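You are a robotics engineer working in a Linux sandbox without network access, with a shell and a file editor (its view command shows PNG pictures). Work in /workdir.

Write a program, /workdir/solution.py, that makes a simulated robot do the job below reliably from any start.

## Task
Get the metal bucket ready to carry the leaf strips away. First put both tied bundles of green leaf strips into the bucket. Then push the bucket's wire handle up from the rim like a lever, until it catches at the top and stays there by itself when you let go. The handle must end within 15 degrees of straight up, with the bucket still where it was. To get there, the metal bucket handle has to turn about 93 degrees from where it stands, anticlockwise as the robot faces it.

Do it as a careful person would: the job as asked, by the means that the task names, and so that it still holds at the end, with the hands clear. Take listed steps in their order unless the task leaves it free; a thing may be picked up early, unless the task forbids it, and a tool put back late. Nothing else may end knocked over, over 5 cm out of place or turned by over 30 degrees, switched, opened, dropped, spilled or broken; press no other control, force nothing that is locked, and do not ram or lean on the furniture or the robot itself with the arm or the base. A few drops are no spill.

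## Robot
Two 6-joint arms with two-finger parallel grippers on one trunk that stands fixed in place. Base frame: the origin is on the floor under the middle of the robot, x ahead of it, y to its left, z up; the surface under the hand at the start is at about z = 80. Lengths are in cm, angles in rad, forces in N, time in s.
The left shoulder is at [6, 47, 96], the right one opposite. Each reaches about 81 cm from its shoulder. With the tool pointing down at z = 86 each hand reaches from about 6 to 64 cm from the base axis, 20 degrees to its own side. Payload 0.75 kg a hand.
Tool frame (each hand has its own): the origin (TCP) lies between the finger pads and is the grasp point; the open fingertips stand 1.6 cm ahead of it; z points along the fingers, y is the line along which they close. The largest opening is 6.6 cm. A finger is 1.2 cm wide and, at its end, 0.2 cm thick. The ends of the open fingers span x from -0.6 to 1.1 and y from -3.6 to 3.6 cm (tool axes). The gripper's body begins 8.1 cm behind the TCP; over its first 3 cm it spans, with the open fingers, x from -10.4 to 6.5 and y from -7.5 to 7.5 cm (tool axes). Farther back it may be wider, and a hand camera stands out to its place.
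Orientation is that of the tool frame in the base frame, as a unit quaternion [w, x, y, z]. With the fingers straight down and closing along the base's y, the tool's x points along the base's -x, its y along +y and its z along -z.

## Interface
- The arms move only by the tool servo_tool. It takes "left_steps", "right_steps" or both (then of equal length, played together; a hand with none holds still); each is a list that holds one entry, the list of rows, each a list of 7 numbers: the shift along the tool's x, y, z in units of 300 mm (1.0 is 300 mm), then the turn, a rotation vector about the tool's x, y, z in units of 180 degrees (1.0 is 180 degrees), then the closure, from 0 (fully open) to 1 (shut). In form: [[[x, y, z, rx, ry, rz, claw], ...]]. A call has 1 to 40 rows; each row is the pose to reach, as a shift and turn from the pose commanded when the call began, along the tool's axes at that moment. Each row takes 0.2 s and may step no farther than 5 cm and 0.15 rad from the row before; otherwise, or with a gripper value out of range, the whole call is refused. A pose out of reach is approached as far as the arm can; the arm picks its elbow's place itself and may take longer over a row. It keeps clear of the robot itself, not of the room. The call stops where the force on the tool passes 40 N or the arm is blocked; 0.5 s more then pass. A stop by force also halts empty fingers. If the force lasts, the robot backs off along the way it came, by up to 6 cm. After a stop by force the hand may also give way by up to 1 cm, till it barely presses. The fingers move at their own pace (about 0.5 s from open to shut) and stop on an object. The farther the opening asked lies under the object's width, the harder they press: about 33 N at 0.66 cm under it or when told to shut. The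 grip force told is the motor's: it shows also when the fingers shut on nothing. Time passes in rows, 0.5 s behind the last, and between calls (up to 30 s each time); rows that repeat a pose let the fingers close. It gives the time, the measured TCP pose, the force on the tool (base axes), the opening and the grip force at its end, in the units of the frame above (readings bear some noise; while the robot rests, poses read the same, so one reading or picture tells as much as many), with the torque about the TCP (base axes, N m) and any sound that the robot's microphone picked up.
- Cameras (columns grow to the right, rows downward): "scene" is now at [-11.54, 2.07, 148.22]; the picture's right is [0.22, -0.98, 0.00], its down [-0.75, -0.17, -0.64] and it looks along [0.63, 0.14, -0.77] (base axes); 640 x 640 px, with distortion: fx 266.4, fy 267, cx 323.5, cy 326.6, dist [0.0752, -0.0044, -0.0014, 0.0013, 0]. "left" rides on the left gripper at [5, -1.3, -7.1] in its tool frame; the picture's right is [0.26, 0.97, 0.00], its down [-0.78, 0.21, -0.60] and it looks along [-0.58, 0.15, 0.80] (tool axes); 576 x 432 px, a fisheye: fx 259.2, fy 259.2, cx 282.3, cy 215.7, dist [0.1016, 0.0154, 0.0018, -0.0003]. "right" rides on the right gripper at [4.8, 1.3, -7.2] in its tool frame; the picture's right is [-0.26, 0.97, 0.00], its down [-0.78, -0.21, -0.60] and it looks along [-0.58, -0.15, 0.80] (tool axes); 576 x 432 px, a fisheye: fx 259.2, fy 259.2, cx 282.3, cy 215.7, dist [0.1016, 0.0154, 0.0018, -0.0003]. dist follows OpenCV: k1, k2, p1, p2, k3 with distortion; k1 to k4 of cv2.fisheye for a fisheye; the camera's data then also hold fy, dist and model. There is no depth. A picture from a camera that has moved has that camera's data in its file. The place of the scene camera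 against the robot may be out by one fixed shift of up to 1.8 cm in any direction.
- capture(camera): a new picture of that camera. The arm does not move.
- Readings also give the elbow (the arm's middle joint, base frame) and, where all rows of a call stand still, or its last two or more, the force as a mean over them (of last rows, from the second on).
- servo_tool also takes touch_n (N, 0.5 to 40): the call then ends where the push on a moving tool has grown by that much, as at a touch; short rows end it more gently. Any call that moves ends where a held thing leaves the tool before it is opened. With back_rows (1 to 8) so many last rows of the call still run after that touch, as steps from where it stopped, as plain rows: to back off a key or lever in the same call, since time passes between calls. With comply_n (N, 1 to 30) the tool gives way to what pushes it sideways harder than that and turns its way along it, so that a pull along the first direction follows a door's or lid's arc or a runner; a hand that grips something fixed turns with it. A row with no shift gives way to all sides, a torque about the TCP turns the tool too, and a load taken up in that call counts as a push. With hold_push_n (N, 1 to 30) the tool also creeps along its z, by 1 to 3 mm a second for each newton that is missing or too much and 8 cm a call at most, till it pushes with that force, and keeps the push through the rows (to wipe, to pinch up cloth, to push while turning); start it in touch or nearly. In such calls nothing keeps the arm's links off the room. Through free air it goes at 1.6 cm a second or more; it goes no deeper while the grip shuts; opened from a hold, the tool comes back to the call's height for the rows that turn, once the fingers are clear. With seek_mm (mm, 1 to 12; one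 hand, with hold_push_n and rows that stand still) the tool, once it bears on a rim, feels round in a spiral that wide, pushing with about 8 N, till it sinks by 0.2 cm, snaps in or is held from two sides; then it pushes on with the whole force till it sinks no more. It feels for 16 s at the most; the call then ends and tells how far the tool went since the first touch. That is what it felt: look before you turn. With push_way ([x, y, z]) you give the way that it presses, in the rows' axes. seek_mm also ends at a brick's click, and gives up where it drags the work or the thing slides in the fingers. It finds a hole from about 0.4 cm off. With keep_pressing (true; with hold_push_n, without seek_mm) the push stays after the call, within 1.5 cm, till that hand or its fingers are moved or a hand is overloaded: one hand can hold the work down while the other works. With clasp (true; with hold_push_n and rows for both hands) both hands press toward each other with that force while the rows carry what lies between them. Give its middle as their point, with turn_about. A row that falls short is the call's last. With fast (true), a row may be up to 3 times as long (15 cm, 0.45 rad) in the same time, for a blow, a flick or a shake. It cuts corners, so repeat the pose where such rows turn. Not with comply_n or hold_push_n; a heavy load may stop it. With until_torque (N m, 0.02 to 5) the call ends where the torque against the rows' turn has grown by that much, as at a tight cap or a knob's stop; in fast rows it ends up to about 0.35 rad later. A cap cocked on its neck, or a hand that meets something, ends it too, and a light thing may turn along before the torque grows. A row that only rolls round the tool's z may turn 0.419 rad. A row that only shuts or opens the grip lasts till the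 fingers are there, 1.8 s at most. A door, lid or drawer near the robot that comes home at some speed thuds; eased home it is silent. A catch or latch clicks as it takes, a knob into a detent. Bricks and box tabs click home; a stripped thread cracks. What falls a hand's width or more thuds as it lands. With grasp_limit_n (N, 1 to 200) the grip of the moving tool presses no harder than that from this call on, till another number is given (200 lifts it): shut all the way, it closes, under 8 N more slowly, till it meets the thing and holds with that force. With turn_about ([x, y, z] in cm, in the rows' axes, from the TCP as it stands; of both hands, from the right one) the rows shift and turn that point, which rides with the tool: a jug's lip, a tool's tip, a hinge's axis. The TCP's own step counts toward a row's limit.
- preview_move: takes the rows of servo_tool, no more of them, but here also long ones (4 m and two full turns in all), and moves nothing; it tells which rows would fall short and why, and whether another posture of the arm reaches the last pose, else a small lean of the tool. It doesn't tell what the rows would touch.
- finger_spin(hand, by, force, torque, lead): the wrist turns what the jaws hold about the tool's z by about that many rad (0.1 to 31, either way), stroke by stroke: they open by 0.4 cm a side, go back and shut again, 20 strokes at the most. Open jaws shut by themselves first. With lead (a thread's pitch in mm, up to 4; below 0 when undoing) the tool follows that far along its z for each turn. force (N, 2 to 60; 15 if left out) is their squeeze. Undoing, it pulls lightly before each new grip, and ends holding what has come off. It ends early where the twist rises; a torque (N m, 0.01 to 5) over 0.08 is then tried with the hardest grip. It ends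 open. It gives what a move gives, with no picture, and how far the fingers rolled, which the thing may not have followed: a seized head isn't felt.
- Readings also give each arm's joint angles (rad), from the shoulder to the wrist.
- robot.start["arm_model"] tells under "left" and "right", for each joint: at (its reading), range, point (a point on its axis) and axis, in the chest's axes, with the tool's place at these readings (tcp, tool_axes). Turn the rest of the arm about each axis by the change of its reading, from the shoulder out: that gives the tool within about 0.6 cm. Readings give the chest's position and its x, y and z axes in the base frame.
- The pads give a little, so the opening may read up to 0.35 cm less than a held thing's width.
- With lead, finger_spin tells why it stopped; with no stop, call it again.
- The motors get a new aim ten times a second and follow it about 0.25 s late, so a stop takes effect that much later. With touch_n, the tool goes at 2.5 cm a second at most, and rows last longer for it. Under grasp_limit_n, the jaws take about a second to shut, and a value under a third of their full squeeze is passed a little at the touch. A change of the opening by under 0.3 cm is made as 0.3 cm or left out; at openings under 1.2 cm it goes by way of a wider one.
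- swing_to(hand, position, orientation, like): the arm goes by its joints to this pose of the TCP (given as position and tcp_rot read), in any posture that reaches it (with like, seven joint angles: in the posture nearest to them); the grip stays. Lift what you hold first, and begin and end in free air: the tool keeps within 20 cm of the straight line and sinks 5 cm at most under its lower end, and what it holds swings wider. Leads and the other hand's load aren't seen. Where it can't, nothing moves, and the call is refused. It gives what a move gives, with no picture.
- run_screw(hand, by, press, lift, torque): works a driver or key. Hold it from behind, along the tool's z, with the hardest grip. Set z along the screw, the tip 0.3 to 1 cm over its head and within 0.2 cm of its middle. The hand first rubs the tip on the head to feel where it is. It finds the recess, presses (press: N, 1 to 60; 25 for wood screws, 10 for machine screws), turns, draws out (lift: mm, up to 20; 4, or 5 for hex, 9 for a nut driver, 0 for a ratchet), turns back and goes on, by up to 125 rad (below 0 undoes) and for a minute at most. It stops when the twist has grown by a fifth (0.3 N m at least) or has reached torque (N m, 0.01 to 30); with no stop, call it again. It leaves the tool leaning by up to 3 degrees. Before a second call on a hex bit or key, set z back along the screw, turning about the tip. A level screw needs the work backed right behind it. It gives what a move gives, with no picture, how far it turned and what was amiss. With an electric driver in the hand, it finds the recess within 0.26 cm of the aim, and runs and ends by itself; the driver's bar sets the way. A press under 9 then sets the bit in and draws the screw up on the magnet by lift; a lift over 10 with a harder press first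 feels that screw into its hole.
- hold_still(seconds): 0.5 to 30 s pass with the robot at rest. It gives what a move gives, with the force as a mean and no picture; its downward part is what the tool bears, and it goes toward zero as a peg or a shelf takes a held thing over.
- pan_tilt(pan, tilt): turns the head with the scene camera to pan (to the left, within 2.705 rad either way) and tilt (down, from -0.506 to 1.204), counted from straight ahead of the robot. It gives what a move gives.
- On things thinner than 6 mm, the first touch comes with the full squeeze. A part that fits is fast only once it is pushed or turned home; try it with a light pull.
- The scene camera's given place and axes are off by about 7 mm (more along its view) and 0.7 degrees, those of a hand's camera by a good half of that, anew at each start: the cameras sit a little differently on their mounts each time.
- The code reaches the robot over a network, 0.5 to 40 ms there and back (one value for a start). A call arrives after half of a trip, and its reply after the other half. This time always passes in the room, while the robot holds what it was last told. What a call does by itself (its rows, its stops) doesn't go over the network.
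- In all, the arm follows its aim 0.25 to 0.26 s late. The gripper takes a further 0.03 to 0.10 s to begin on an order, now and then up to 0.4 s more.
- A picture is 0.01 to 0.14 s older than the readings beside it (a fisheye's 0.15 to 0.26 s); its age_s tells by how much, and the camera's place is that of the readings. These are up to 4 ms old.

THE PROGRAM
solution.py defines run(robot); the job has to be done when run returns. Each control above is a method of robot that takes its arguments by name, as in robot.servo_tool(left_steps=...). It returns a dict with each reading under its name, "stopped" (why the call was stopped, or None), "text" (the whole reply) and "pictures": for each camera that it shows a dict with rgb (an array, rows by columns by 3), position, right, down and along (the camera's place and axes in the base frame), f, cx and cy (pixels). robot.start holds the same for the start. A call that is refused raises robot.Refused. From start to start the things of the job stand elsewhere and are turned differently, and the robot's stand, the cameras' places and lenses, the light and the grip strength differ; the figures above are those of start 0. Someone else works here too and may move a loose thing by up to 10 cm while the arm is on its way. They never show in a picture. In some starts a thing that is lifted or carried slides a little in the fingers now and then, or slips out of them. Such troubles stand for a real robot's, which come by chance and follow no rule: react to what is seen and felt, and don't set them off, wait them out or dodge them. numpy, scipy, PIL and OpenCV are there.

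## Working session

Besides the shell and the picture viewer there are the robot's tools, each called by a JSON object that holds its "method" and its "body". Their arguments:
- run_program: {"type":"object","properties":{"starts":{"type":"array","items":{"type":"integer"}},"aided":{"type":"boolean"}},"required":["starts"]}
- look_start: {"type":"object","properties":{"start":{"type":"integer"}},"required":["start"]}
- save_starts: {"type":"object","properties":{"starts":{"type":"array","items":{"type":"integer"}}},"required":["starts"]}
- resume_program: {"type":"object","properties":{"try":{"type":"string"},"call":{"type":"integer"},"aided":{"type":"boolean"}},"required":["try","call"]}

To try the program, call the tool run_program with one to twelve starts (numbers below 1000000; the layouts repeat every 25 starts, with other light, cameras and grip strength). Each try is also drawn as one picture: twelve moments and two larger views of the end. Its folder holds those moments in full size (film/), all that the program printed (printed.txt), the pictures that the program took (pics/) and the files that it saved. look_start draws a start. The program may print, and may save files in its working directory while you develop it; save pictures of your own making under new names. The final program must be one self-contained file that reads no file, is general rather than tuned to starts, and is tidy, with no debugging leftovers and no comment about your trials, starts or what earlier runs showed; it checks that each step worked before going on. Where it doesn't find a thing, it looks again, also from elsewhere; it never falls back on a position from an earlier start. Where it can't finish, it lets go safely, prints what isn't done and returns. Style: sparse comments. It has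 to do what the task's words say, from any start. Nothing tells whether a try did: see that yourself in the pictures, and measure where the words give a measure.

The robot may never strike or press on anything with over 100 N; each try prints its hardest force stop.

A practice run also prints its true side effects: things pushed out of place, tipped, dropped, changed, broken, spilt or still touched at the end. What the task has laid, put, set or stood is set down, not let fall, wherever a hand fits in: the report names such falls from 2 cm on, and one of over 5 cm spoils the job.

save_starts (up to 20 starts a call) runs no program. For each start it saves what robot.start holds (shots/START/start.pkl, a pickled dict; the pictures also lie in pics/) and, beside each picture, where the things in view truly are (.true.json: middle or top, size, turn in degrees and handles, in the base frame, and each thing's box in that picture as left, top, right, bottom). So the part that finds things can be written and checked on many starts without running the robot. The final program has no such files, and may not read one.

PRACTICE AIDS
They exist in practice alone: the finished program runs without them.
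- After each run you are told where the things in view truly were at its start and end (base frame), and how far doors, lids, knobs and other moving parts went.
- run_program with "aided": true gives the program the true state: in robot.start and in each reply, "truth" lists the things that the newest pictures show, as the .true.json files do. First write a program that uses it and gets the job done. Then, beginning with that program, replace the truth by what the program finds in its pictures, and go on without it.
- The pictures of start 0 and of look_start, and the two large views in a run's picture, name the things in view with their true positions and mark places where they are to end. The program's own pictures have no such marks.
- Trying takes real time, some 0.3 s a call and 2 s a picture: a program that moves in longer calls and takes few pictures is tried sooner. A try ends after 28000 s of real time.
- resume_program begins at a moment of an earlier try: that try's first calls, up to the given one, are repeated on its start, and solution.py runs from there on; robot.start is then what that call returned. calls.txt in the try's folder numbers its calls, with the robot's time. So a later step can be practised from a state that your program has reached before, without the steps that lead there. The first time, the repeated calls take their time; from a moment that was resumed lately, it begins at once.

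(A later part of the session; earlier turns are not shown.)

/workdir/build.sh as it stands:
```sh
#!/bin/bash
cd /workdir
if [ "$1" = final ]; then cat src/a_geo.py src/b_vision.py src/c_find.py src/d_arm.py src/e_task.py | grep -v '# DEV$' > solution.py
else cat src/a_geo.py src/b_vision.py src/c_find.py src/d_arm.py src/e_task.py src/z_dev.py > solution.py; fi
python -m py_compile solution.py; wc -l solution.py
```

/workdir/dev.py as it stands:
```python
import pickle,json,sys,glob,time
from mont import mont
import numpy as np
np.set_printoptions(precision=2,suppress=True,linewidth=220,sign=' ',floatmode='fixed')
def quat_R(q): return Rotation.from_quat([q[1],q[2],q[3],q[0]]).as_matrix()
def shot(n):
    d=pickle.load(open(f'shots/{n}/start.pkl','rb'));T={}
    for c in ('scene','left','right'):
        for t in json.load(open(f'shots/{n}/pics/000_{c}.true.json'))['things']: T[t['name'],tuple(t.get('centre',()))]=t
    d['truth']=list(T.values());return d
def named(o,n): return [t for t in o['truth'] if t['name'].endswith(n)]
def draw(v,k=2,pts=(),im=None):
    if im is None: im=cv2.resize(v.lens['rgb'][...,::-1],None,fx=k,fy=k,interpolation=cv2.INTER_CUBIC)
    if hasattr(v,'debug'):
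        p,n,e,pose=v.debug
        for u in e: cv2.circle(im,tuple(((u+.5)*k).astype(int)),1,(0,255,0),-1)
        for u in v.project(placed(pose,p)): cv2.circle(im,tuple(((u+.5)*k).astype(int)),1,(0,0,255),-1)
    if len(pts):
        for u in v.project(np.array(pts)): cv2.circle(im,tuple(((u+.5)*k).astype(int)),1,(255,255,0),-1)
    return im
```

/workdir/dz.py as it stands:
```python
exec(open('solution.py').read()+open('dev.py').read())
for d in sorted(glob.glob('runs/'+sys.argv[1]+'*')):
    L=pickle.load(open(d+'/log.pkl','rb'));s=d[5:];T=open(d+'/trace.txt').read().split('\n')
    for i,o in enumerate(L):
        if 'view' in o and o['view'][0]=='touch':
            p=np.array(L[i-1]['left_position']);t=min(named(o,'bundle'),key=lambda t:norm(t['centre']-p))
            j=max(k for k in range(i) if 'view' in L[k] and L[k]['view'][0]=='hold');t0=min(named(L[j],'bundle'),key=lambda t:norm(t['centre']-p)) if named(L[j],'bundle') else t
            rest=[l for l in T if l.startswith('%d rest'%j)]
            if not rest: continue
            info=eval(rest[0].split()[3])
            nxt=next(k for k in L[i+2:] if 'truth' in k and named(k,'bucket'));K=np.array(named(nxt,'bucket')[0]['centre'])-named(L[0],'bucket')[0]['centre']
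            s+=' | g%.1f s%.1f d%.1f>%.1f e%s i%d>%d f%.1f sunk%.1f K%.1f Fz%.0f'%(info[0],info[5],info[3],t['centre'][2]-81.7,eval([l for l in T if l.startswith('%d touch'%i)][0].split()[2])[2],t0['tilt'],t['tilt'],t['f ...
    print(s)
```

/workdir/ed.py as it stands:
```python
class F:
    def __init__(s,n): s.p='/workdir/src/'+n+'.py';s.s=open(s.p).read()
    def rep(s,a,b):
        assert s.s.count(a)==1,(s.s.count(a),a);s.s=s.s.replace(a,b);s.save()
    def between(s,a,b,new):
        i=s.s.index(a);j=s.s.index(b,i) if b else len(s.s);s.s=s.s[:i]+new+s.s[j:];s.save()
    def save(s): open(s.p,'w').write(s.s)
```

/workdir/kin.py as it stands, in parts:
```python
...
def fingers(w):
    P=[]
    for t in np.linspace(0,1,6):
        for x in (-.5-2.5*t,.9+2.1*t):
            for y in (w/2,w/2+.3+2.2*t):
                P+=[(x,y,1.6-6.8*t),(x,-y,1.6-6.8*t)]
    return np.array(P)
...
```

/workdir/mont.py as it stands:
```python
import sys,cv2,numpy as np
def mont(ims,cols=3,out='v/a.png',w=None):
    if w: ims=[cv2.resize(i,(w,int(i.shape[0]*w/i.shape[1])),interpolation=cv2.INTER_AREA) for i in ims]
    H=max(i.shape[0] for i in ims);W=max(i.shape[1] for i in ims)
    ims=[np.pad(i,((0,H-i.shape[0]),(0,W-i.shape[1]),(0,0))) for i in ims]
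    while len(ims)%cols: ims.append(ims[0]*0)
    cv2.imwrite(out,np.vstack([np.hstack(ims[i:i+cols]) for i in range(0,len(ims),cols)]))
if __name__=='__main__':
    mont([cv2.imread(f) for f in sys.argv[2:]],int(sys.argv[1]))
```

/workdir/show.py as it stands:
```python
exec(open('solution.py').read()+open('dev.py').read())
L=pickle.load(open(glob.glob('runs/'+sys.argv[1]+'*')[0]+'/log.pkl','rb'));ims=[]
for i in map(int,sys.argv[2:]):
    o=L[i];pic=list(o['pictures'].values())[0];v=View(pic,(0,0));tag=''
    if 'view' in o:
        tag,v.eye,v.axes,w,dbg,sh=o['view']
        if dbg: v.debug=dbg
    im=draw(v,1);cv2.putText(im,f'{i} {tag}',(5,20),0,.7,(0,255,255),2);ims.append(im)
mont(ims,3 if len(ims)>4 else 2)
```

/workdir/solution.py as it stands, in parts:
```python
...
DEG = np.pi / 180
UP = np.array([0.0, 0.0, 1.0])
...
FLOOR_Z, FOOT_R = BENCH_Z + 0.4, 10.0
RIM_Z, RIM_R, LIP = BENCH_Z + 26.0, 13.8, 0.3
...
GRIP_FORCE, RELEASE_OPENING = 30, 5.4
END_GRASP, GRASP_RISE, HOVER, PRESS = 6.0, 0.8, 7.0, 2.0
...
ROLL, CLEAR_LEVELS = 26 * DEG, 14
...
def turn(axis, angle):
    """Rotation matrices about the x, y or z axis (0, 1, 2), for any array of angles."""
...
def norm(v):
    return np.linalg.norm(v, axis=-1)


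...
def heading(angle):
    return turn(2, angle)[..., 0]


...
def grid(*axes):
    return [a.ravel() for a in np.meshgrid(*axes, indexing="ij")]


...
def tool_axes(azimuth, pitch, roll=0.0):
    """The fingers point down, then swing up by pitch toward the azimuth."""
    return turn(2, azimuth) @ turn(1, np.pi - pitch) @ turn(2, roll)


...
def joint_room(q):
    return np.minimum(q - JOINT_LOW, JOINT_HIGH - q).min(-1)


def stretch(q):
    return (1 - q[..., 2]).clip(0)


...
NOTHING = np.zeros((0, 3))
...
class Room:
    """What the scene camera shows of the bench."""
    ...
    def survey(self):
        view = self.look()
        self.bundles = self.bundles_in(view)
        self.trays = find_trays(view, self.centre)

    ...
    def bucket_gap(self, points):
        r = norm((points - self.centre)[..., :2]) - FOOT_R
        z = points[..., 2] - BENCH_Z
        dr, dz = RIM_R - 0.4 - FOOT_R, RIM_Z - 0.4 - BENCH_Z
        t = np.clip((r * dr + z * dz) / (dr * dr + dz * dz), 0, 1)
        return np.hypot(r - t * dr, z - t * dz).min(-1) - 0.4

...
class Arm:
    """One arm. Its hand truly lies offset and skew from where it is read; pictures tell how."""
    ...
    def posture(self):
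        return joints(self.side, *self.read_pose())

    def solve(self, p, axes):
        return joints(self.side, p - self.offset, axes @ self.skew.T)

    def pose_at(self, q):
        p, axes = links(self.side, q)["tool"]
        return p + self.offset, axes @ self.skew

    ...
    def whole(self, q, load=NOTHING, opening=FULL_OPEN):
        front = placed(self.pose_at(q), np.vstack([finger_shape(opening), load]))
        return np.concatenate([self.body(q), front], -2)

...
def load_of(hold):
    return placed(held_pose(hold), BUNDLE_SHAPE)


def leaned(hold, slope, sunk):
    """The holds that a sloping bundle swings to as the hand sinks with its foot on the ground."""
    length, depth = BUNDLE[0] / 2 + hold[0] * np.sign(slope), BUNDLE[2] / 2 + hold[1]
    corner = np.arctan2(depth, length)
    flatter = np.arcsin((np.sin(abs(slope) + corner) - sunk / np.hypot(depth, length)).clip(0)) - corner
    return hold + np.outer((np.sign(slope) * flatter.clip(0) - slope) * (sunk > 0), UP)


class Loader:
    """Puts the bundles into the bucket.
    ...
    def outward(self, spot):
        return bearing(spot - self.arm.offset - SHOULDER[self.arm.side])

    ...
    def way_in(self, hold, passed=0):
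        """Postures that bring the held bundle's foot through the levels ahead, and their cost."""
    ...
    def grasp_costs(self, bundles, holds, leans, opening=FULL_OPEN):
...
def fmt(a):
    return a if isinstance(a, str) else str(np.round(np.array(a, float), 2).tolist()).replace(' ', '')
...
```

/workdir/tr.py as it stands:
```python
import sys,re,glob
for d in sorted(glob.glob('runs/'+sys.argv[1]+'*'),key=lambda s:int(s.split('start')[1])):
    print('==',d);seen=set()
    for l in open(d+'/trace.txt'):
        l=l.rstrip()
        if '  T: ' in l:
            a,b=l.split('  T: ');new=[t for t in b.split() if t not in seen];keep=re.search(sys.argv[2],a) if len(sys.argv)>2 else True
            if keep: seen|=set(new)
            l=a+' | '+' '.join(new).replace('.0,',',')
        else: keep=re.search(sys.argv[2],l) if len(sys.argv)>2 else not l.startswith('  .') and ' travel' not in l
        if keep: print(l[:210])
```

{"method": "run_program", "body": {"starts": [214,204,39,64,89,139], "aided": true}}

```text
start 214: the program ran to its end; ended at 182 s after 98 calls; force stops 0; side effects: none; picture: runs/029_start214/film.png
truly, at the start (base frame, cm): fresh strip bundle middle [38.8, 31.1, 81.3], turned 174.0 degrees; metal bucket middle [41.0, -12.0, 93.0], turned 0.0 degrees; fresh strip bundle middle [42.9, 12.6, 81.3], turned -174.0 degrees; metal bucket handle middle [41.0, -21.3, 103.5], turned to 93.0 degrees (shut 93.0, open -93.0); part of a fresh leaf strip middle [57.2, -42.3, 80.4], turned to -3.8 degrees (shut 0.0, open 45.0)
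truly, at the end (base frame, cm): fresh strip bundle middle [43.8, -13.9, 81.7], turned -122.0 degrees; metal bucket middle [41.0, -11.9, 93.0], turned 0.0 degrees; fresh strip bundle middle [39.1, -10.2, 83.3], turned 20.0 degrees; metal bucket handle middle [41.0, -12.1, 113.3], turned to 1.5 degrees (shut 93.0, open -93.0); part of a fresh leaf strip middle [57.2, -42.3, 80.4], turned to -3.8 degrees (shut 0.0, open 45.0)
truly, parts that move: metal bucket handle turns from 93 (shut) to -93 (open) degrees: 93 at the start, 1.5 to 93 on the way, 1.5 at the end; part of a fresh leaf strip turns from 0 (shut) to 45 (open) degrees: -3.8 at the start, -3.8 to -3.8 on the way, -3.8 at the end; left bench drawer slides from 0 (shut) to 320 (open) mm: 0 at the start, 0 to 0 on the way, 0 at the end; part of a fresh leaf strip turns from 0 (shut) to 45 (open) degrees: 0 at the start, 0 to 0 on the way, 0 at the end; part of a fresh leaf strip turns from 0 (shut) to 45 (open) degrees: 0 at the start, 0 to 0 on the way, 0 at the end; part of a fresh leaf strip turns from 0 (shut) to 45 (open) degrees: -0 at the start, -0 to -0 on the way, -0 at the end; part of a fresh leaf strip turns from 0 (shut) to 45 (open) degrees: 0 at the start, 0 to 0 on the way, 0 at the end; middle bench drawer slides from 0 (shut) to 320 (open) mm: 0 at the start, 0 to 0 on the way, 0 at the end
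Done: both bundles are in the bucket and its handle stands upright.

start 204: the program ran to its end; ended at 153 s after 87 calls; force stops 2, the hardest at 40 N; side effects: bench bundle was dropped, not set down; fresh strip bundle was let fall 6 cm into its place; picture: runs/029_start204/film.png
truly, at the start (base frame, cm): fresh strip bundle middle [44.3, 35.5, 81.3], turned 28.0 degrees; metal bucket middle [41.0, -7.0, 93.0], turned 0.0 degrees; fresh strip bundle middle [44.3, 19.7, 81.3], turned 170.0 degrees; metal bucket handle middle [41.0, -16.3, 103.5], turned to 93.0 degrees (shut 93.0, open -93.0)
truly, at the end (base frame, cm): fresh strip bundle middle [44.7, -8.6, 81.7], turned 64.0 degrees; metal bucket middle [41.0, -6.8, 93.0], turned 0.0 degrees; fresh strip bundle middle [39.0, -6.5, 83.2], turned 33.0 degrees; metal bucket handle middle [41.0, -7.0, 113.3], turned to 1.8 degrees (shut 93.0, open -93.0)
truly, parts that move: metal bucket handle turns from 93 (shut) to -93 (open) degrees: 93 at the start, 1.8 to 93 on the way, 1.8 at the end; left bench drawer slides from 0 (shut) to 320 (open) mm: 0 at the start, 0 to 0 on the way, 0 at the end; part of a fresh leaf strip turns from 0 (shut) to 45 (open) degrees: 0 at the start, 0 to 0 on the way, 0 at the end; part of a fresh leaf strip turns from 0 (shut) to 45 (open) degrees: 0 at the start, 0 to 0 on the way, 0 at the end; part of a fresh leaf strip turns from 0 (shut) to 45 (open) degrees: 0 at the start, 0 to 0 on the way, 0 at the end; part of a fresh leaf strip turns from 0 (shut) to 45 (open) degrees: -3.2 at the start, -3.2 to -3.2 on the way, -3.2 at the end; part of a fresh leaf strip turns from 0 (shut) to 45 (open) degrees: 0 at the start, 0 to 0 on the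 way, 0 at the end; part of a fresh leaf strip turns from 0 (shut) to 45 (open) degrees: -3.8 at the start, -3.8 to -3.8 on the way, -3.8 at the end
Setback: stopped in row 3 (left hand): the force on the tool passed its limit at 40 N (the readings are from after the stop); the commanded pose is now the measured one
Done: both bundles are in the bucket and its handle stands upright.

start 39: the program ran to its end; ended at 191 s after 105 calls; force stops 0; side effects: none; picture: runs/029_start39/film.png
truly, at the start (base frame, cm): fresh strip bundle middle [38.8, 31.1, 81.3], turned 174.0 degrees; metal bucket middle [41.0, -12.0, 93.0], turned 0.0 degrees; fresh strip bundle middle [42.9, 12.6, 81.3], turned -174.0 degrees; metal bucket handle middle [41.0, -21.3, 103.5], turned to 93.0 degrees (shut 93.0, open -93.0); part of a fresh leaf strip middle [57.2, -42.3, 80.4], turned to -3.8 degrees (shut 0.0, open 45.0)
truly, at the end (base frame, cm): fresh strip bundle middle [39.4, -12.5, 82.2], turned -134.0 degrees; metal bucket middle [41.0, -12.0, 93.0], turned 0.0 degrees; fresh strip bundle middle [43.0, -13.9, 81.7], turned 46.0 degrees; metal bucket handle middle [41.0, -12.3, 113.3], turned to 1.6 degrees (shut 93.0, open -93.0); part of a fresh leaf strip middle [57.2, -42.3, 80.4], turned to -3.8 degrees (shut 0.0, open 45.0)
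truly, parts that move: metal bucket handle turns from 93 (shut) to -93 (open) degrees: 93 at the start, 1.6 to 93 on the way, 1.6 at the end; part of a fresh leaf strip turns from 0 (shut) to 45 (open) degrees: -3.8 at the start, -3.8 to 2.5 on the way, -3.8 at the end; left bench drawer slides from 0 (shut) to 320 (open) mm: 0 at the start, 0 to 0 on the way, 0 at the end; part of a fresh leaf strip turns from 0 (shut) to 45 (open) degrees: 0 at the start, 0 to 0 on the way, 0 at the end; part of a fresh leaf strip turns from 0 (shut) to 45 (open) degrees: -0 at the start, -0 to -0 on the way, -0 at the end; part of a fresh leaf strip turns from 0 (shut) to 45 (open) degrees: 0 at the start, 0 to 0 on the way, 0 at the end; part of a fresh leaf strip turns from 0 (shut) to 45 (open) degrees: 0 at the start, 0 to 0 on the way, 0 at the end; part of a fresh leaf strip turns from 0 (shut) to 45 (open) degrees: -0 at the start, -0 to -0 on the way, -0 at the end
Done: both bundles are in the bucket and its handle stands upright.

start 64: the program ran to its end; ended at 181 s after 100 calls; force stops 0; side effects: none; picture: runs/029_start64/film.png
truly, at the start (base frame, cm): fresh strip bundle middle [38.8, 31.1, 81.3], turned 174.0 degrees; metal bucket middle [41.0, -12.0, 93.0], turned 0.0 degrees; fresh strip bundle middle [42.9, 12.6, 81.3], turned -174.0 degrees; metal bucket handle middle [41.0, -21.3, 103.5], turned to 93.0 degrees (shut 93.0, open -93.0); part of a fresh leaf strip middle [57.2, -42.3, 80.4], turned to -3.8 degrees (shut 0.0, open 45.0)
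truly, at the end (base frame, cm): fresh strip bundle middle [38.7, -12.4, 82.2], turned 57.0 degrees; metal bucket middle [41.0, -12.0, 93.0], turned 0.0 degrees; fresh strip bundle middle [42.3, -11.7, 82.2], turned 57.0 degrees; metal bucket handle middle [41.0, -12.3, 113.3], turned to 1.9 degrees (shut 93.0, open -93.0); part of a fresh leaf strip middle [57.2, -42.3, 80.4], turned to -3.8 degrees (shut 0.0, open 45.0)
truly, parts that move: metal bucket handle turns from 93 (shut) to -93 (open) degrees: 93 at the start, 1.9 to 93 on the way, 1.9 at the end; part of a fresh leaf strip turns from 0 (shut) to 45 (open) degrees: -3.8 at the start, -3.8 to -3.8 on the way, -3.8 at the end; left bench drawer slides from 0 (shut) to 320 (open) mm: 0 at the start, 0 to 0 on the way, 0 at the end; part of a fresh leaf strip turns from 0 (shut) to 45 (open) degrees: 0 at the start, 0 to 0 on the way, 0 at the end; part of a fresh leaf strip turns from 0 (shut) to 45 (open) degrees: 0 at the start, 0 to 0 on the way, 0 at the end; part of a fresh leaf strip turns from 0 (shut) to 45 (open) degrees: 0 at the start, 0 to 0 on the way, 0 at the end; part of a fresh leaf strip turns from 0 (shut) to 45 (open) degrees: 0 at the start, 0 to 0 on the way, 0 at the end; part of a fresh leaf strip turns from 0 (shut) to 45 (open) degrees: 0 at the start, 0 to 0 on the way, 0 at the end
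Done: both bundles are in the bucket and its handle stands upright.

start 89: the program ran to its end; ended at 186 s after 103 calls; force stops 0; side effects: none; picture: runs/029_start89/film.png
truly, at the start (base frame, cm): fresh strip bundle middle [38.8, 31.1, 81.3], turned 174.0 degrees; metal bucket middle [41.0, -12.0, 93.0], turned 0.0 degrees; fresh strip bundle middle [42.9, 12.6, 81.3], turned -174.0 degrees; metal bucket handle middle [41.0, -21.3, 103.5], turned to 93.0 degrees (shut 93.0, open -93.0); part of a fresh leaf strip middle [57.2, -42.3, 80.4], turned to -3.8 degrees (shut 0.0, open 45.0)
truly, at the end (base frame, cm): fresh strip bundle middle [38.7, -11.9, 81.7], turned 67.0 degrees; metal bucket middle [41.0, -12.0, 93.0], turned 0.0 degrees; fresh strip bundle middle [43.9, -13.5, 81.7], turned 68.0 degrees; metal bucket handle middle [41.0, -12.3, 113.3], turned to 1.6 degrees (shut 93.0, open -93.0); part of a fresh leaf strip middle [57.2, -42.3, 80.4], turned to -3.8 degrees (shut 0.0, open 45.0)
truly, parts that move: metal bucket handle turns from 93 (shut) to -93 (open) degrees: 93 at the start, 1.6 to 93 on the way, 1.6 at the end; part of a fresh leaf strip turns from 0 (shut) to 45 (open) degrees: -3.8 at the start, -3.8 to 2.5 on the way, -3.8 at the end; left bench drawer slides from 0 (shut) to 320 (open) mm: 0 at the start, 0 to 0 on the way, 0 at the end; part of a fresh leaf strip turns from 0 (shut) to 45 (open) degrees: 0 at the start, 0 to 0 on the way, 0 at the end; part of a fresh leaf strip turns from 0 (shut) to 45 (open) degrees: 0 at the start, 0 to 0 on the way, 0 at the end; part of a fresh leaf strip turns from 0 (shut) to 45 (open) degrees: 0 at the start, 0 to 0 on the way, 0 at the end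; part of a fresh leaf strip turns from 0 (shut) to 45 (open) degrees: 0 at the start, 0 to 0 on the way, 0 at the end; part of a fresh leaf strip turns from 0 (shut) to 45 (open) degrees: 0 at the start, 0 to 0 on the way, 0 at the end
Done: both bundles are in the bucket and its handle stands upright.

start 139: the program ran to its end; ended at 184 s after 98 calls; force stops 0; side effects: bench bundle was dropped, not set down; fresh strip bundle was let fall 6 cm into its place; picture: runs/029_start139/film.png
truly, at the start (base frame, cm): fresh strip bundle middle [38.8, 31.1, 81.3], turned 174.0 degrees; metal bucket middle [41.0, -12.0, 93.0], turned 0.0 degrees; fresh strip bundle middle [42.9, 12.6, 81.3], turned -174.0 degrees; metal bucket handle middle [41.0, -21.3, 103.5], turned to 93.0 degrees (shut 93.0, open -93.0); part of a fresh leaf strip middle [57.2, -42.3, 80.4], turned to -3.8 degrees (shut 0.0, open 45.0)
truly, at the end (base frame, cm): fresh strip bundle middle [40.4, -12.1, 82.2], turned -114.0 degrees; metal bucket middle [41.0, -11.9, 93.0], turned 0.0 degrees; fresh strip bundle middle [39.7, -13.3, 85.3], turned -20.0 degrees; metal bucket handle middle [41.0, -12.2, 113.3], turned to 1.7 degrees (shut 93.0, open -93.0); part of a fresh leaf strip middle [57.2, -42.3, 80.4], turned to -3.8 degrees (shut 0.0, open 45.0)
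truly, parts that move: metal bucket handle turns from 93 (shut) to -93 (open) degrees: 93 at the start, 1.7 to 93 on the way, 1.7 at the end; part of a fresh leaf strip turns from 0 (shut) to 45 (open) degrees: -3.8 at the start, -3.8 to -3.8 on the way, -3.8 at the end; left bench drawer slides from 0 (shut) to 320 (open) mm: 0 at the start, 0 to 0 on the way, 0 at the end; part of a fresh leaf strip turns from 0 (shut) to 45 (open) degrees: 0 at the start, 0 to 0 on the way, 0 at the end; middle bench drawer slides from 0 (shut) to 320 (open) mm: 0 at the start, 0 to 0 on the way, 0 at the end; part of a fresh leaf strip turns from 0 (shut) to 45 (open) degrees: -0 at the start, -0 to -0 on the way, -0 at the end; part of a fresh leaf strip turns from 0 (shut) to 45 (open) degrees: -3.2 at the start, -3.2 to -3.2 on the way, -3.2 at the end; part of a fresh leaf strip turns from 0 (shut) to 45 (open) degrees: 0 at the start, 0 to 0 on the way, 0 at the end
Done: both bundles are in the bucket and its handle stands upright.
```

```bash
cd /workdir; python dz.py 029; for s in 204 139; do python tr.py 029_start$s '.' | grep -B2 -A4 ' rest ' | cut -c1-170; done
```

```text
029_start139 | g0.6 s2.0 d5.4>6.6 e0.21 i77>65 f80.3 sunk1.2 K0.0 Fz-3 | g0.7 s2.0 d5.6>6.9 e0.27 i77>62 f80.7 sunk1.4 K0.0 Fz4
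029_start204 | g0.6 s2.5 d4.8>6.3 e0.5 i69>58 f80.4 sunk2.1 K0.0 Fz-6 | g1.7 s2.0 d6.0>7.9 e-0.16 i75>73 f81.4 sunk0.7 K0.0 Fz-5
029_start214 | g0.5 s2.0 d5.4>6.9 e0.71 i79>72 f80.4 sunk0.5 K0.0 Fz-3 | g0.6 s2.0 d5.7>6.9 e0.82 i86>79 f80.4 sunk0.6 K0.0 Fz5
029_start39 | g0.6 s2.0 d5.6>6.8 e0.85 i77>71 f80.4 sunk1.8 K0.0 Fz-3 | g0.6 s2.0 d5.6>10.1 e3.93 i77>72 f83.6 sunk4.9 K0.0 Fz1
029_start64 | g0.4 s2.0 d5.7>6.7 e0.64 i76>67 f80.4 sunk1.8 K0.0 Fz-5 | g0.4 s2.0 d5.5>9.9 e3.62 i78>74 f83.4 sunk4.5 K0.0 Fz5
029_start89 | g0.5 s2.0 d5.6>6.5 e0.36 i75>63 f80.3 sunk1.4 K0.0 Fz2 | g0.9 s2.0 d5.7>9.2 e2.89 i90>90 f82.7 sunk3.8 K0.0 Fz-2
  . 24 t40.5 l goal [41.3,-12.3,97.9] err [-0.02,0.06,-0.01] q [-0.0,-0.2,0.5,0.1,-0.3,-0.3] lead [-1.5,-0.3] F [-15.4,25.7,-5.0]
25 hold [6.06,1.05,31.74] [6.12,0.89,32.86] 3.2 | b[44.3,-8.3,92.5,67,69,84.4]
25 rest 11.25 [0.61,1.5,25.0,4.82,-0.39,2.5,62.65]
  . 26 t43.1 l goal [40.8,-11.5,92.5] err [0.19,-0.24,0.5] q [-0.1,0.2,-1.1,0.4,0.2,0.4] lead [-1.5,-0.1] F [-5.3,6.9,3.6]
27 touch [0.19,-0.24,0.5] | b[43.4,-6.9,88,79,58,80.4]
  . 28 t45.1 l goal [40.5,-11.1,90.9] err [-0.04,-0.15,0.01] q [-0.1,0.6,-1.3,-0.1,0.7,0.3] lead [-1.5,-0.1] F [-21.3,32.6,-5.6]
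29 !! stopped in row 13 (left hand): the force on the tool passed its limit at 40 N (the readings are from after the stop); the commanded pose is now the measured one
--
  . 58 t93.1 l goal [41.4,-12.3,99.1] err [0.08,-0.02,-0.0] q [0.1,0.1,-0.1,-0.1,-0.1,-0.1] lead [-0.6,0.8] F [-17.5,29.6,-8.2]
59 hold [8.91,1.16,39.19] [8.87,1.19,39.1] 3.2 | b[41.3,-11.1,93,8,75,84.8]
59 rest 8.59 [1.69,5.0,45.0,6.01,0.72,2.0,71.29]
  . 60 t95.2 l goal [41.4,-12.3,96.2] err [0.12,0.12,-0.16] q [0.0,0.3,-0.5,0.5,0.7,0.3] lead [-0.6,0.7] F [12.3,-17.5,5.9]
61 touch [0.12,0.12,-0.16] | b[42.9,-8.7,81.7,76,0,80.4] b[41.2,-10.8,89.6,3,73,81.4]
  . 62 t97.3 l goal [42.4,-14.0,95.2] err [0.04,-0.05,0.13] q [-0.1,0.3,-0.8,0.5,0.6,0.2] lead [-0.6,0.7] F [-18.9,28.6,-4.9]
  . 63 t100.0 l goal [41.7,-12.9,113.1] err [0.06,-0.42,-1.59] q [-0.2,1.7,-0.8,0.4,0.8,0.3] lead [-0.6,0.7] F [-2.3,1.5,-10.9]
  . 41 t74.7 l goal [42.9,-13.7,98.4] err [0.23,0.16,-0.11] q [0.1,-0.1,0.4,0.6,-0.3,0.3] lead [-1.4,-0.3] F [-14.5,26.5,-5.6]
42 hold [5.85,2.16,39.28] [5.86,2.2,39.1] 3.22 | b[44,-13.5,92.6,-129,77,84.3]
42 rest 14.0 [0.63,1.5,35.0,5.44,0.77,2.0,71.29]
  . 43 t77.2 l goal [42.7,-13.3,93.6] err [-0.44,-0.34,0.21] q [-0.4,0.5,-1.3,-0.2,0.7,0.1] lead [-1.4,-0.2] F [-9.8,12.3,4.8]
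44 touch [-0.44,-0.34,0.21] | b[42.8,-12.5,88.3,-111,65,80.3]
  . 45 t79.6 l goal [42.5,-12.8,92.6] err [-0.27,-0.41,0.06] q [-0.2,2.0,-4.1,-0.6,2.1,0.8] lead [-1.4,-0.2] F [-13.6,22.7,-2.6]
  . 46 t82.8 l goal [41.3,-11.8,112.8] err [-0.07,-0.62,-1.75] q [-0.2,0.2,2.6,-0.5,-1.2,0.6] lead [-1.4,-0.2] F [3.2,-3.6,-5.6]
--
  . 69 t123.7 l goal [42.9,-13.7,98.5] err [0.12,0.05,-0.06] q [0.1,-0.1,0.4,0.0,-0.4,-0.1] lead [-1.7,-0.4] F [-16.8,27.1,-5.7]
70 hold [5.98,1.71,40.52] [6.02,1.7,41.68] 3.22 | b[40.8,-15.4,92.6,13,77,84.4]
70 rest 13.82 [0.68,1.5,35.0,5.61,0.69,2.0,73.87]
  . 71 t126.3 l goal [42.9,-13.7,93.7] err [0.04,-0.21,0.27] q [0.0,0.4,-1.1,-0.2,0.1,0.1] lead [-1.7,-0.3] F [-7.9,11.6,1.3]
72 touch [0.04,-0.21,0.27] | b[40.7,-12.4,82.6,-116,59,80.4] b[39.9,-14.2,88.6,-16,62,80.7]
  . 73 t128.3 l goal [42.4,-12.8,92.7] err [0.0,-0.13,-0.09] q [0.0,0.6,-0.9,-0.3,0.3,0.2] lead [-1.7,-0.3] F [11.1,-18.7,3.5]
  . 74 t131.4 l goal [41.6,-11.6,112.9] err [0.14,-0.5,-0.98] q [-0.1,1.7,-1.4,0.1,0.2,0.0] lead [-1.7,-0.3] F [12.7,-20.1,3.8]
```

```bash
cd /workdir && cat > t29.py <<'EOF'
exec(open('solution.py').read()+open('dev.py').read())
n=0
for d in sorted(glob.glob('runs/0*')):
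    try: L=pickle.load(open(d+'/log.pkl','rb'))
    except: continue
    if not named(L[0],'bucket'): continue
    K=np.array(named(L[0],'bucket')[0]['centre']);seen={};p=None;w=6
    for o in L:
        if 'left_position' in o: p=np.array(o['left_position']);w=o['left_width']
        if 'truth' in o and (p[2]>108 or norm((p-K)[:2])>15):
            for t in named(o,'bundle'):
                if norm((t['centre']-K)[:2])<12 and t['centre'][2]<95:
                    seen[tuple(np.round(t['centre']))]=t
    n+=len(seen)>0
    for t in seen.values():
        if t['foot_top_z'][1]>89: print(d,t['centre']-K*[1,1,0],t['yaw'],t['tilt'],t['foot_top_z'])
print(n)
EOF
python t29.py; python tr.py 029_start204 ' hold ' | tail -7 | cut -c1-120; python show.py 029_start204 48 50 52 55 57 59 2>&1 | tail -1
```

```text
runs/007_start0 [ 5.60 -5.60 88.40] -142.0 90 [80.4, 96.4]
runs/007_start0 [ 5.40 -6.00 88.40] 99.0 90 [80.4, 96.4]
runs/009_start14 [  2.80   0.50  88.40] -167.0 90 [80.4, 96.4]
runs/009_start14 [-2.30 -1.50 88.40] 65.0 90 [80.4, 96.4]
runs/009_start14 [  3.00   0.50  88.60] 102.0 91 [80.5, 96.6]
runs/009_start14 [-2.10 -1.90 88.60] 102.0 91 [80.6, 96.6]
runs/009_start14 [  2.80   0.80  88.40] 65.0 90 [80.4, 96.4]
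runs/009_start14 [  3.00   2.50  88.40] -157.0 90 [80.4, 96.4]
runs/009_start14 [-2.00  0.10 88.40] -157.0 90 [80.4, 96.4]
runs/016_start22 [-1.90 -2.60 85.20] 168.0 25 [80.6, 89.8]
runs/016_start22 [-2.00 -2.30 85.10] 167.0 26 [80.5, 89.8]
runs/017_start114 [ 4.40 -2.00 88.40] 70.0 90 [80.4, 96.4]
runs/026_start204 [ 1.30 -1.70 85.10] -53.0 26 [80.4, 89.8]
runs/026_start247 [-2.70 -2.60 85.00] 147.0 25 [80.4, 89.6]
runs/026_start247 [-2.70 -2.50 85.00] 147.0 25 [80.4, 89.6]
runs/027_start214 [-2.40  0.30 85.00] -34.0 25 [80.4, 89.7]
70
46 hold [5.9,1.23,37.52] [6.63,1.2,39.41] 3.2 | b[42.5,-8.6,81.7,75,0,80.4] b[41.1,8.8,117.9,-163,95,109.8]
48 hold [6.63,1.2,39.41] [6.63,1.13,39.41] 3.2 | b[39.1,-7.4,118.4,70,101,110.3]
50 hold [6.63,1.13,39.41] [6.64,1.17,39.33] 3.2 | b[39.1,-7.4,118.5,71,101,110.3]
52 hold [6.64,1.17,39.33] [6.62,1.13,38.07] 3.2 | b[39.2,-7.7,118.8,70,101,110.6]
55 hold [6.62,1.13,38.07] [8.93,1.18,38.29] 3.2 | b[39.7,-8.1,108.9,45,89,100.8]
57 hold [8.93,1.18,38.29] [8.91,1.16,39.19] 3.2 | b[41.2,-10.6,100.6,31,84,92.4]
59 hold [8.91,1.16,39.19] [8.87,1.19,39.1] 3.2 | b[41.3,-11.1,93,8,75,84.8]
```

View /workdir/v/a.png

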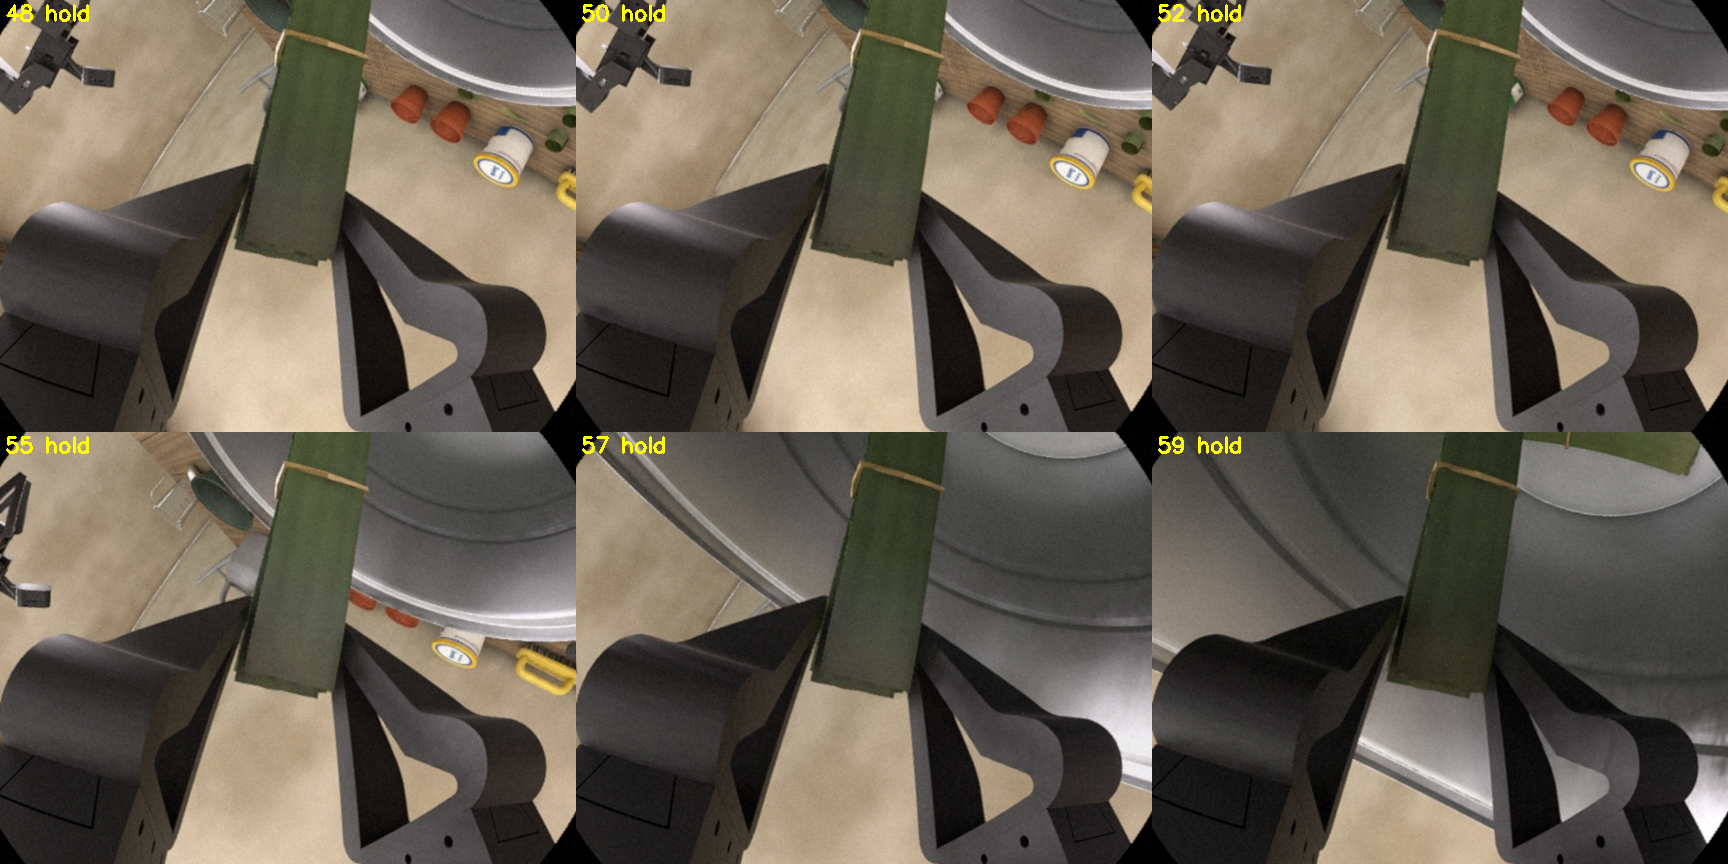

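```bash
cd /workdir && cp -r src src_ctx6a
ls start0/pics; cat start0/pics/000_scene.json | head -c 900; echo; python -c "
import json
d=json.load(open('shots/0/pics/000_scene.true.json'));print(d.keys());[print(t) for t in d['things'][:4]]"
```

```text
000_left.json
000_left.png
000_right.json
000_right.png
000_scene.json
000_scene.png
{"position": [-11.54, 2.07, 148.22], "right": [0.2208, -0.9753, 0.0], "down": [-0.7461, -0.1689, -0.644], "along": [0.6281, 0.1422, -0.765], "f": 266.4, "cx": 323.5, "cy": 326.6, "fy": 267.0, "dist": [0.0752, -0.0044, -0.0014, 0.0013, 0], "model": "radial", "age_s": 0.051}
dict_keys(['time_s', 'things'])
{'name': 'fresh strip bundle', 'centre': [31.1, 37.6, 81.3], 'size': [16.0, 3.6, 2.6], 'yaw': -129.0, 'tilt': 0, 'foot_top_z': [80.0, 82.6], 'box': [224, 323, 261, 364]}
{'name': 'metal bucket', 'centre': [36.0, -2.0, 93.0], 'size': [28.0, 27.6, 26.0], 'yaw': 0.0, 'tilt': 0, 'foot_top_z': [80.0, 106.0], 'box': [327, 252, 458, 388]}
{'name': 'fresh strip bundle', 'centre': [35.6, 23.3, 81.3], 'size': [16.0, 3.6, 2.6], 'yaw': 173.0, 'tilt': 0, 'foot_top_z': [80.0, 82.6], 'box': [275, 318, 307, 362]}
{'name': 'metal bucket handle', 'centre': [36.0, -11.3, 103.5], 'handles': [[36.0, -16.6, 103.2]], 'moves': 'turns', 'axis': [1.0, 0.0, 0.0], 'pivot': [36.0, -2.0, 104.0], 'now': 93.0, 'shut_open': [93.0, -93.0], 'box': [382, 310, 458, 352]}
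```

View /workdir/start0/pics/000_scene.png

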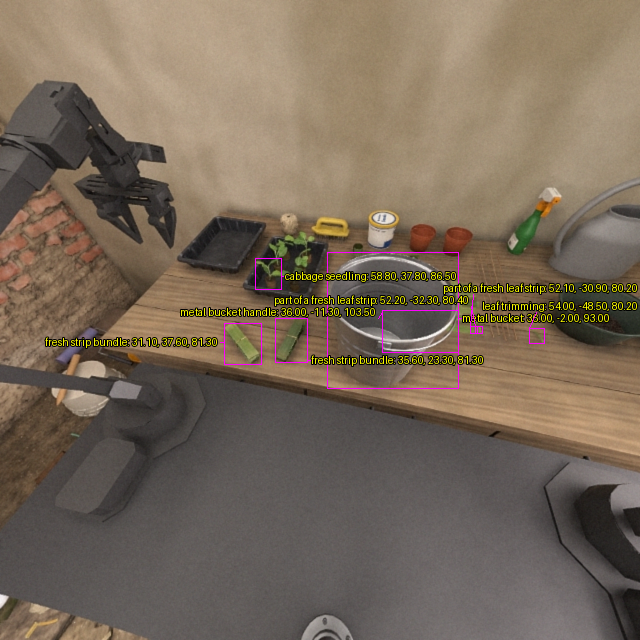

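```bash
cd /workdir && cat > e7.py <<'EOF'
from ed import F
e=F('e_task')
e.between('''def leaned(hold''','''class Loader:''','')
e.rep('''Layer = collections.namedtuple("Layer", "q gap harm previous")
''','')
e.rep('''    The hand does not fit down to the bucket's floor. So it holds a bundle aslant by one end,
    sets the other end down and sinks on as far as it fits, the bundle swinging in the fingers.
''','''    The hand does not fit down to the bucket's floor. So it holds a bundle by one end and stands
    it on the other, where it will lean against the far wall.
''')
e.between('''    def way_in(self, hold, passed=0):''','''    def grasp_costs(''','''    def way_in(self, hold, passed=0):
        """Postures that bring the held bundle's foot through the levels ahead, and their cost."""
        arm, room, azimuth = self.arm, self.room, self.outward(self.room.centre)
        out, side, pitch = grid(np.r_[-10:0:2, 0:10], np.array([0, 0.5, 1]) * ASIDE, np.arange(10, 80, 3) * DEG)
        axes = tool_axes(azimuth, pitch)
        slope = hold[2] + pitch
        hanging = load_of(hold) @ np.swapaxes(axes, 1, 2)
        heel = hanging[range(len(out)), hanging[..., 2].argmin(1)]
        base = room.centre + np.c_[out, side * (-1) ** self.laid, -heel[:, 2]] @ turn(2, azimuth).T
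        # It must neither stand on end nor be so flat or far from the wall that it slides down.
        reach = FOOT_R - out - heel @ heading(azimuth)
        unsteady = (0.15 * abs(reach - 7) + 0.6 * (reach - 9).clip(0) + 4 * (ASIDE - side)
                    + 4 * abs(slope - 75 * DEG) + 15 * (abs(slope - 70 * DEG) - 9 * DEG).clip(0))
        states = np.c_[out, side, pitch / (5 * DEG)]
        changes = 0.02 * norm(states[:, None] - states) ** 2
        total = 20 * norm(arm.solve(base + LEVELS[passed - 1] * UP, axes) - arm.posture()) * (passed > 0)
        layers = []
        for foot in LEVELS[passed:]:
            q, load = arm.solve(base + foot * UP, axes), (base + foot * UP)[:, None] + hanging
            wall = np.interp(foot, [FLOOR_Z, RIM_Z + 2], [FOOT_R + 2, RIM_R], right=np.inf)
            usable = (joint_room(q) > 0) & (norm((load - room.centre)[..., :2]).max(1) < wall)
            gap = np.zeros(len(q))
            gap[usable] = room.bucket_gap(arm.whole(q[usable], load_of(hold), RELEASE_OPENING))
            options = total[:, None] + changes * (1 + 10 * (foot < FLOOR_Z))
            total = options.min(0) + 3 / gap.clip(0.05) ** 2 + 0.5 * (0.25 - joint_room(q)).clip(0) + 2 * stretch(q)
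            layers.append((q, gap, options.argmin(0)))
        state = last = (total + 8 * unsteady).argmin()
        path, gap = [], np.inf
        for q, gaps, previous in layers[::-1]:
            path, gap, state = [q[state]] + path, min(gap, gaps[state]), previous[state]
        self.info = np.r_[gap, out[last], side[last], pitch[last] / DEG, slope[last] / DEG, reach[last], path[-1][2]]  # DEV
        return np.array(path), 3 / max(gap, 0.1) + 5 * max(1.2 - gap, 0) + unsteady[last]

''')
a=F('a_geo')
a.between("ROLL, CLEAR_LEVELS","LEANS =",'''ASIDE = 2.6
LEVELS = np.r_[np.linspace(RIM_Z + 5, FLOOR_Z + 3, 14), FLOOR_Z - 1.5]
''')
a.rep("END_GRASP, GRASP_RISE, HOVER, PRESS = 6.0, 0.8, 7.0, 2.0","END_GRASP, GRASP_RISE, HOVER = 6.0, 0.8, 7.0")
EOF
PYTHONPATH=. python e7.py && ./build.sh && cat > t22.py <<'EOF'
exec(open('solution.py').read()+open('dev.py').read())
class Fake:
    def __init__(s,n): s.start=shot(n)
    def capture(s,camera): return s.start
for n in (17,6,12,4,14):
    r=Fake(n);room=Room(r);room.survey();room.centre=np.r_[named(r.start,'bucket')[0]['centre'][:2],0];arm=Arm(r,room,'left');L=Loader(arm)
    print(n,room.centre,'gap,out,side,pitch,slope,reach,elbow')
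    for a,t in ((6,15),(6,20),(6,30),(6,40),(6,60),(4.5,30),(3,30),(0,15)):
        t0=time.time();path,c=L.way_in(np.array([a,1.0,t*DEG]));p,ax=arm.pose_at(path[13:])
        up=path[-1]-np.outer(np.linspace(0,0.4,30),[0,1,0.13,0,0,0]);g=room.bucket_gap(arm.whole(up,NOTHING,RELEASE_OPENING))
        if c<30: print(f'  a{a} t{t} c{c:.1f} {fmt(L.info.round(1))} z{p[-1,2]:.1f} up {g[0]:.1f} {g.min():.1f} {time.time()-t0:.1f}s')
EOF
python t22.py
```

```text
1269 solution.py
17 [ 36.00   3.00   0.00] gap,out,side,pitch,slope,reach,elbow
  a6 t15 c12.4 [0.5,6.0,2.6,43.0,58.0,9.5,1.6] z92.0 up 0.5 0.5 0.7s
  a6 t20 c7.1 [0.8,6.0,2.6,43.0,63.0,8.3,1.6] z92.4 up 0.8 0.8 0.7s
  a6 t30 c2.3 [1.6,6.0,2.6,40.0,70.0,6.6,1.5] z92.8 up 1.6 1.6 0.7s
  a6 t40 c1.9 [1.7,5.0,2.6,34.0,74.0,6.6,1.4] z93.0 up 1.7 1.7 0.8s
  a6 t60 c2.3 [1.4,3.0,2.6,16.0,76.0,8.2,1.2] z93.0 up 1.4 1.4 0.7s
  a4.5 t30 c3.1 [1.2,5.0,2.6,37.0,67.0,7.8,1.5] z91.3 up 1.2 1.2 0.7s
  a3 t30 c6.2 [0.8,5.0,2.6,34.0,64.0,7.8,1.5] z89.8 up 0.8 0.8 0.7s
6 [41.00 -2.00  0.00] gap,out,side,pitch,slope,reach,elbow
  a6 t15 c11.7 [0.8,6.0,2.6,37.0,52.0,10.8,1.0] z91.3 up 0.8 0.8 0.4s
  a6 t20 c8.6 [0.7,6.0,2.6,40.0,60.0,9.0,1.1] z92.2 up 0.7 0.7 0.6s
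  a6 t30 c2.8 [1.3,6.0,2.6,40.0,70.0,6.6,1.1] z92.8 up 1.3 1.3 0.6s
  a6 t40 c1.9 [1.7,5.0,2.6,34.0,74.0,6.6,1.0] z93.0 up 1.7 1.7 0.4s
  a6 t60 c2.0 [1.8,3.0,2.6,19.0,79.0,7.4,0.7] z93.1 up 1.8 1.8 0.4s
  a4.5 t30 c7.0 [0.7,6.0,2.6,37.0,67.0,6.8,1.0] z91.3 up 0.7 0.7 0.4s
  a3 t30 c13.5 [0.4,5.0,2.6,31.0,61.0,8.3,1.0] z89.6 up 0.4 0.4 0.4s
12 [46.00 -2.00  0.00] gap,out,side,pitch,slope,reach,elbow
  a6 t15 c22.5 [0.4,4.0,2.6,31.0,46.0,14.1,0.8] z90.6 up 0.4 0.4 0.6s
  a6 t20 c14.6 [0.4,5.0,2.6,37.0,57.0,10.7,0.8] z91.9 up 0.4 0.4 0.6s
  a6 t30 c3.9 [1.1,5.0,2.6,37.0,67.0,8.4,0.8] z92.7 up 1.1 1.1 0.6s
  a6 t40 c1.9 [1.7,5.0,2.6,34.0,74.0,6.6,0.7] z93.0 up 1.7 1.7 0.6s
  a6 t60 c3.3 [1.2,1.0,2.6,19.0,79.0,9.4,0.5] z93.1 up 1.2 1.2 0.5s
  a4.5 t30 c9.5 [0.6,4.0,2.6,31.0,61.0,10.0,0.7] z90.9 up 0.6 0.6 0.6s
  a3 t30 c27.3 [0.3,0.0,1.3,22.0,52.0,15.0,0.9] z89.0 up 0.3 0.3 0.6s
4 [41.00 -7.00  0.00] gap,out,side,pitch,slope,reach,elbow
  a6 t15 c27.7 [0.3,2.0,2.6,31.0,46.0,16.1,0.9] z90.6 up 0.3 0.3 0.4s
  a6 t20 c14.4 [0.6,3.0,2.6,34.0,54.0,13.4,0.8] z91.6 up 0.6 0.6 0.4s
  a6 t30 c6.3 [0.8,5.0,2.6,37.0,67.0,8.4,0.7] z92.7 up 0.8 0.8 0.5s
  a6 t40 c2.8 [1.2,4.0,2.6,37.0,77.0,6.9,0.8] z93.1 up 1.2 1.2 0.5s
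  a6 t60 c5.6 [1.0,1.0,2.6,22.0,82.0,8.7,0.5] z93.1 up 1.0 1.0 0.4s
  a4.5 t30 c13.8 [0.4,3.0,2.6,31.0,61.0,11.0,0.7] z90.9 up 0.4 0.4 0.4s
14 [ 41.00 -12.00   0.00] gap,out,side,pitch,slope,reach,elbow
  a6 t30 c17.7 [0.5,2.0,1.3,37.0,67.0,11.4,0.5] z92.7 up 0.5 0.5 0.4s
  a6 t40 c14.7 [0.5,2.0,1.3,37.0,77.0,8.9,0.5] z93.1 up 0.5 0.5 0.3s
  a6 t60 c21.1 [0.5,2.0,1.3,37.0,97.0,6.6,0.5] z92.8 up 0.5 0.5 0.3s
```

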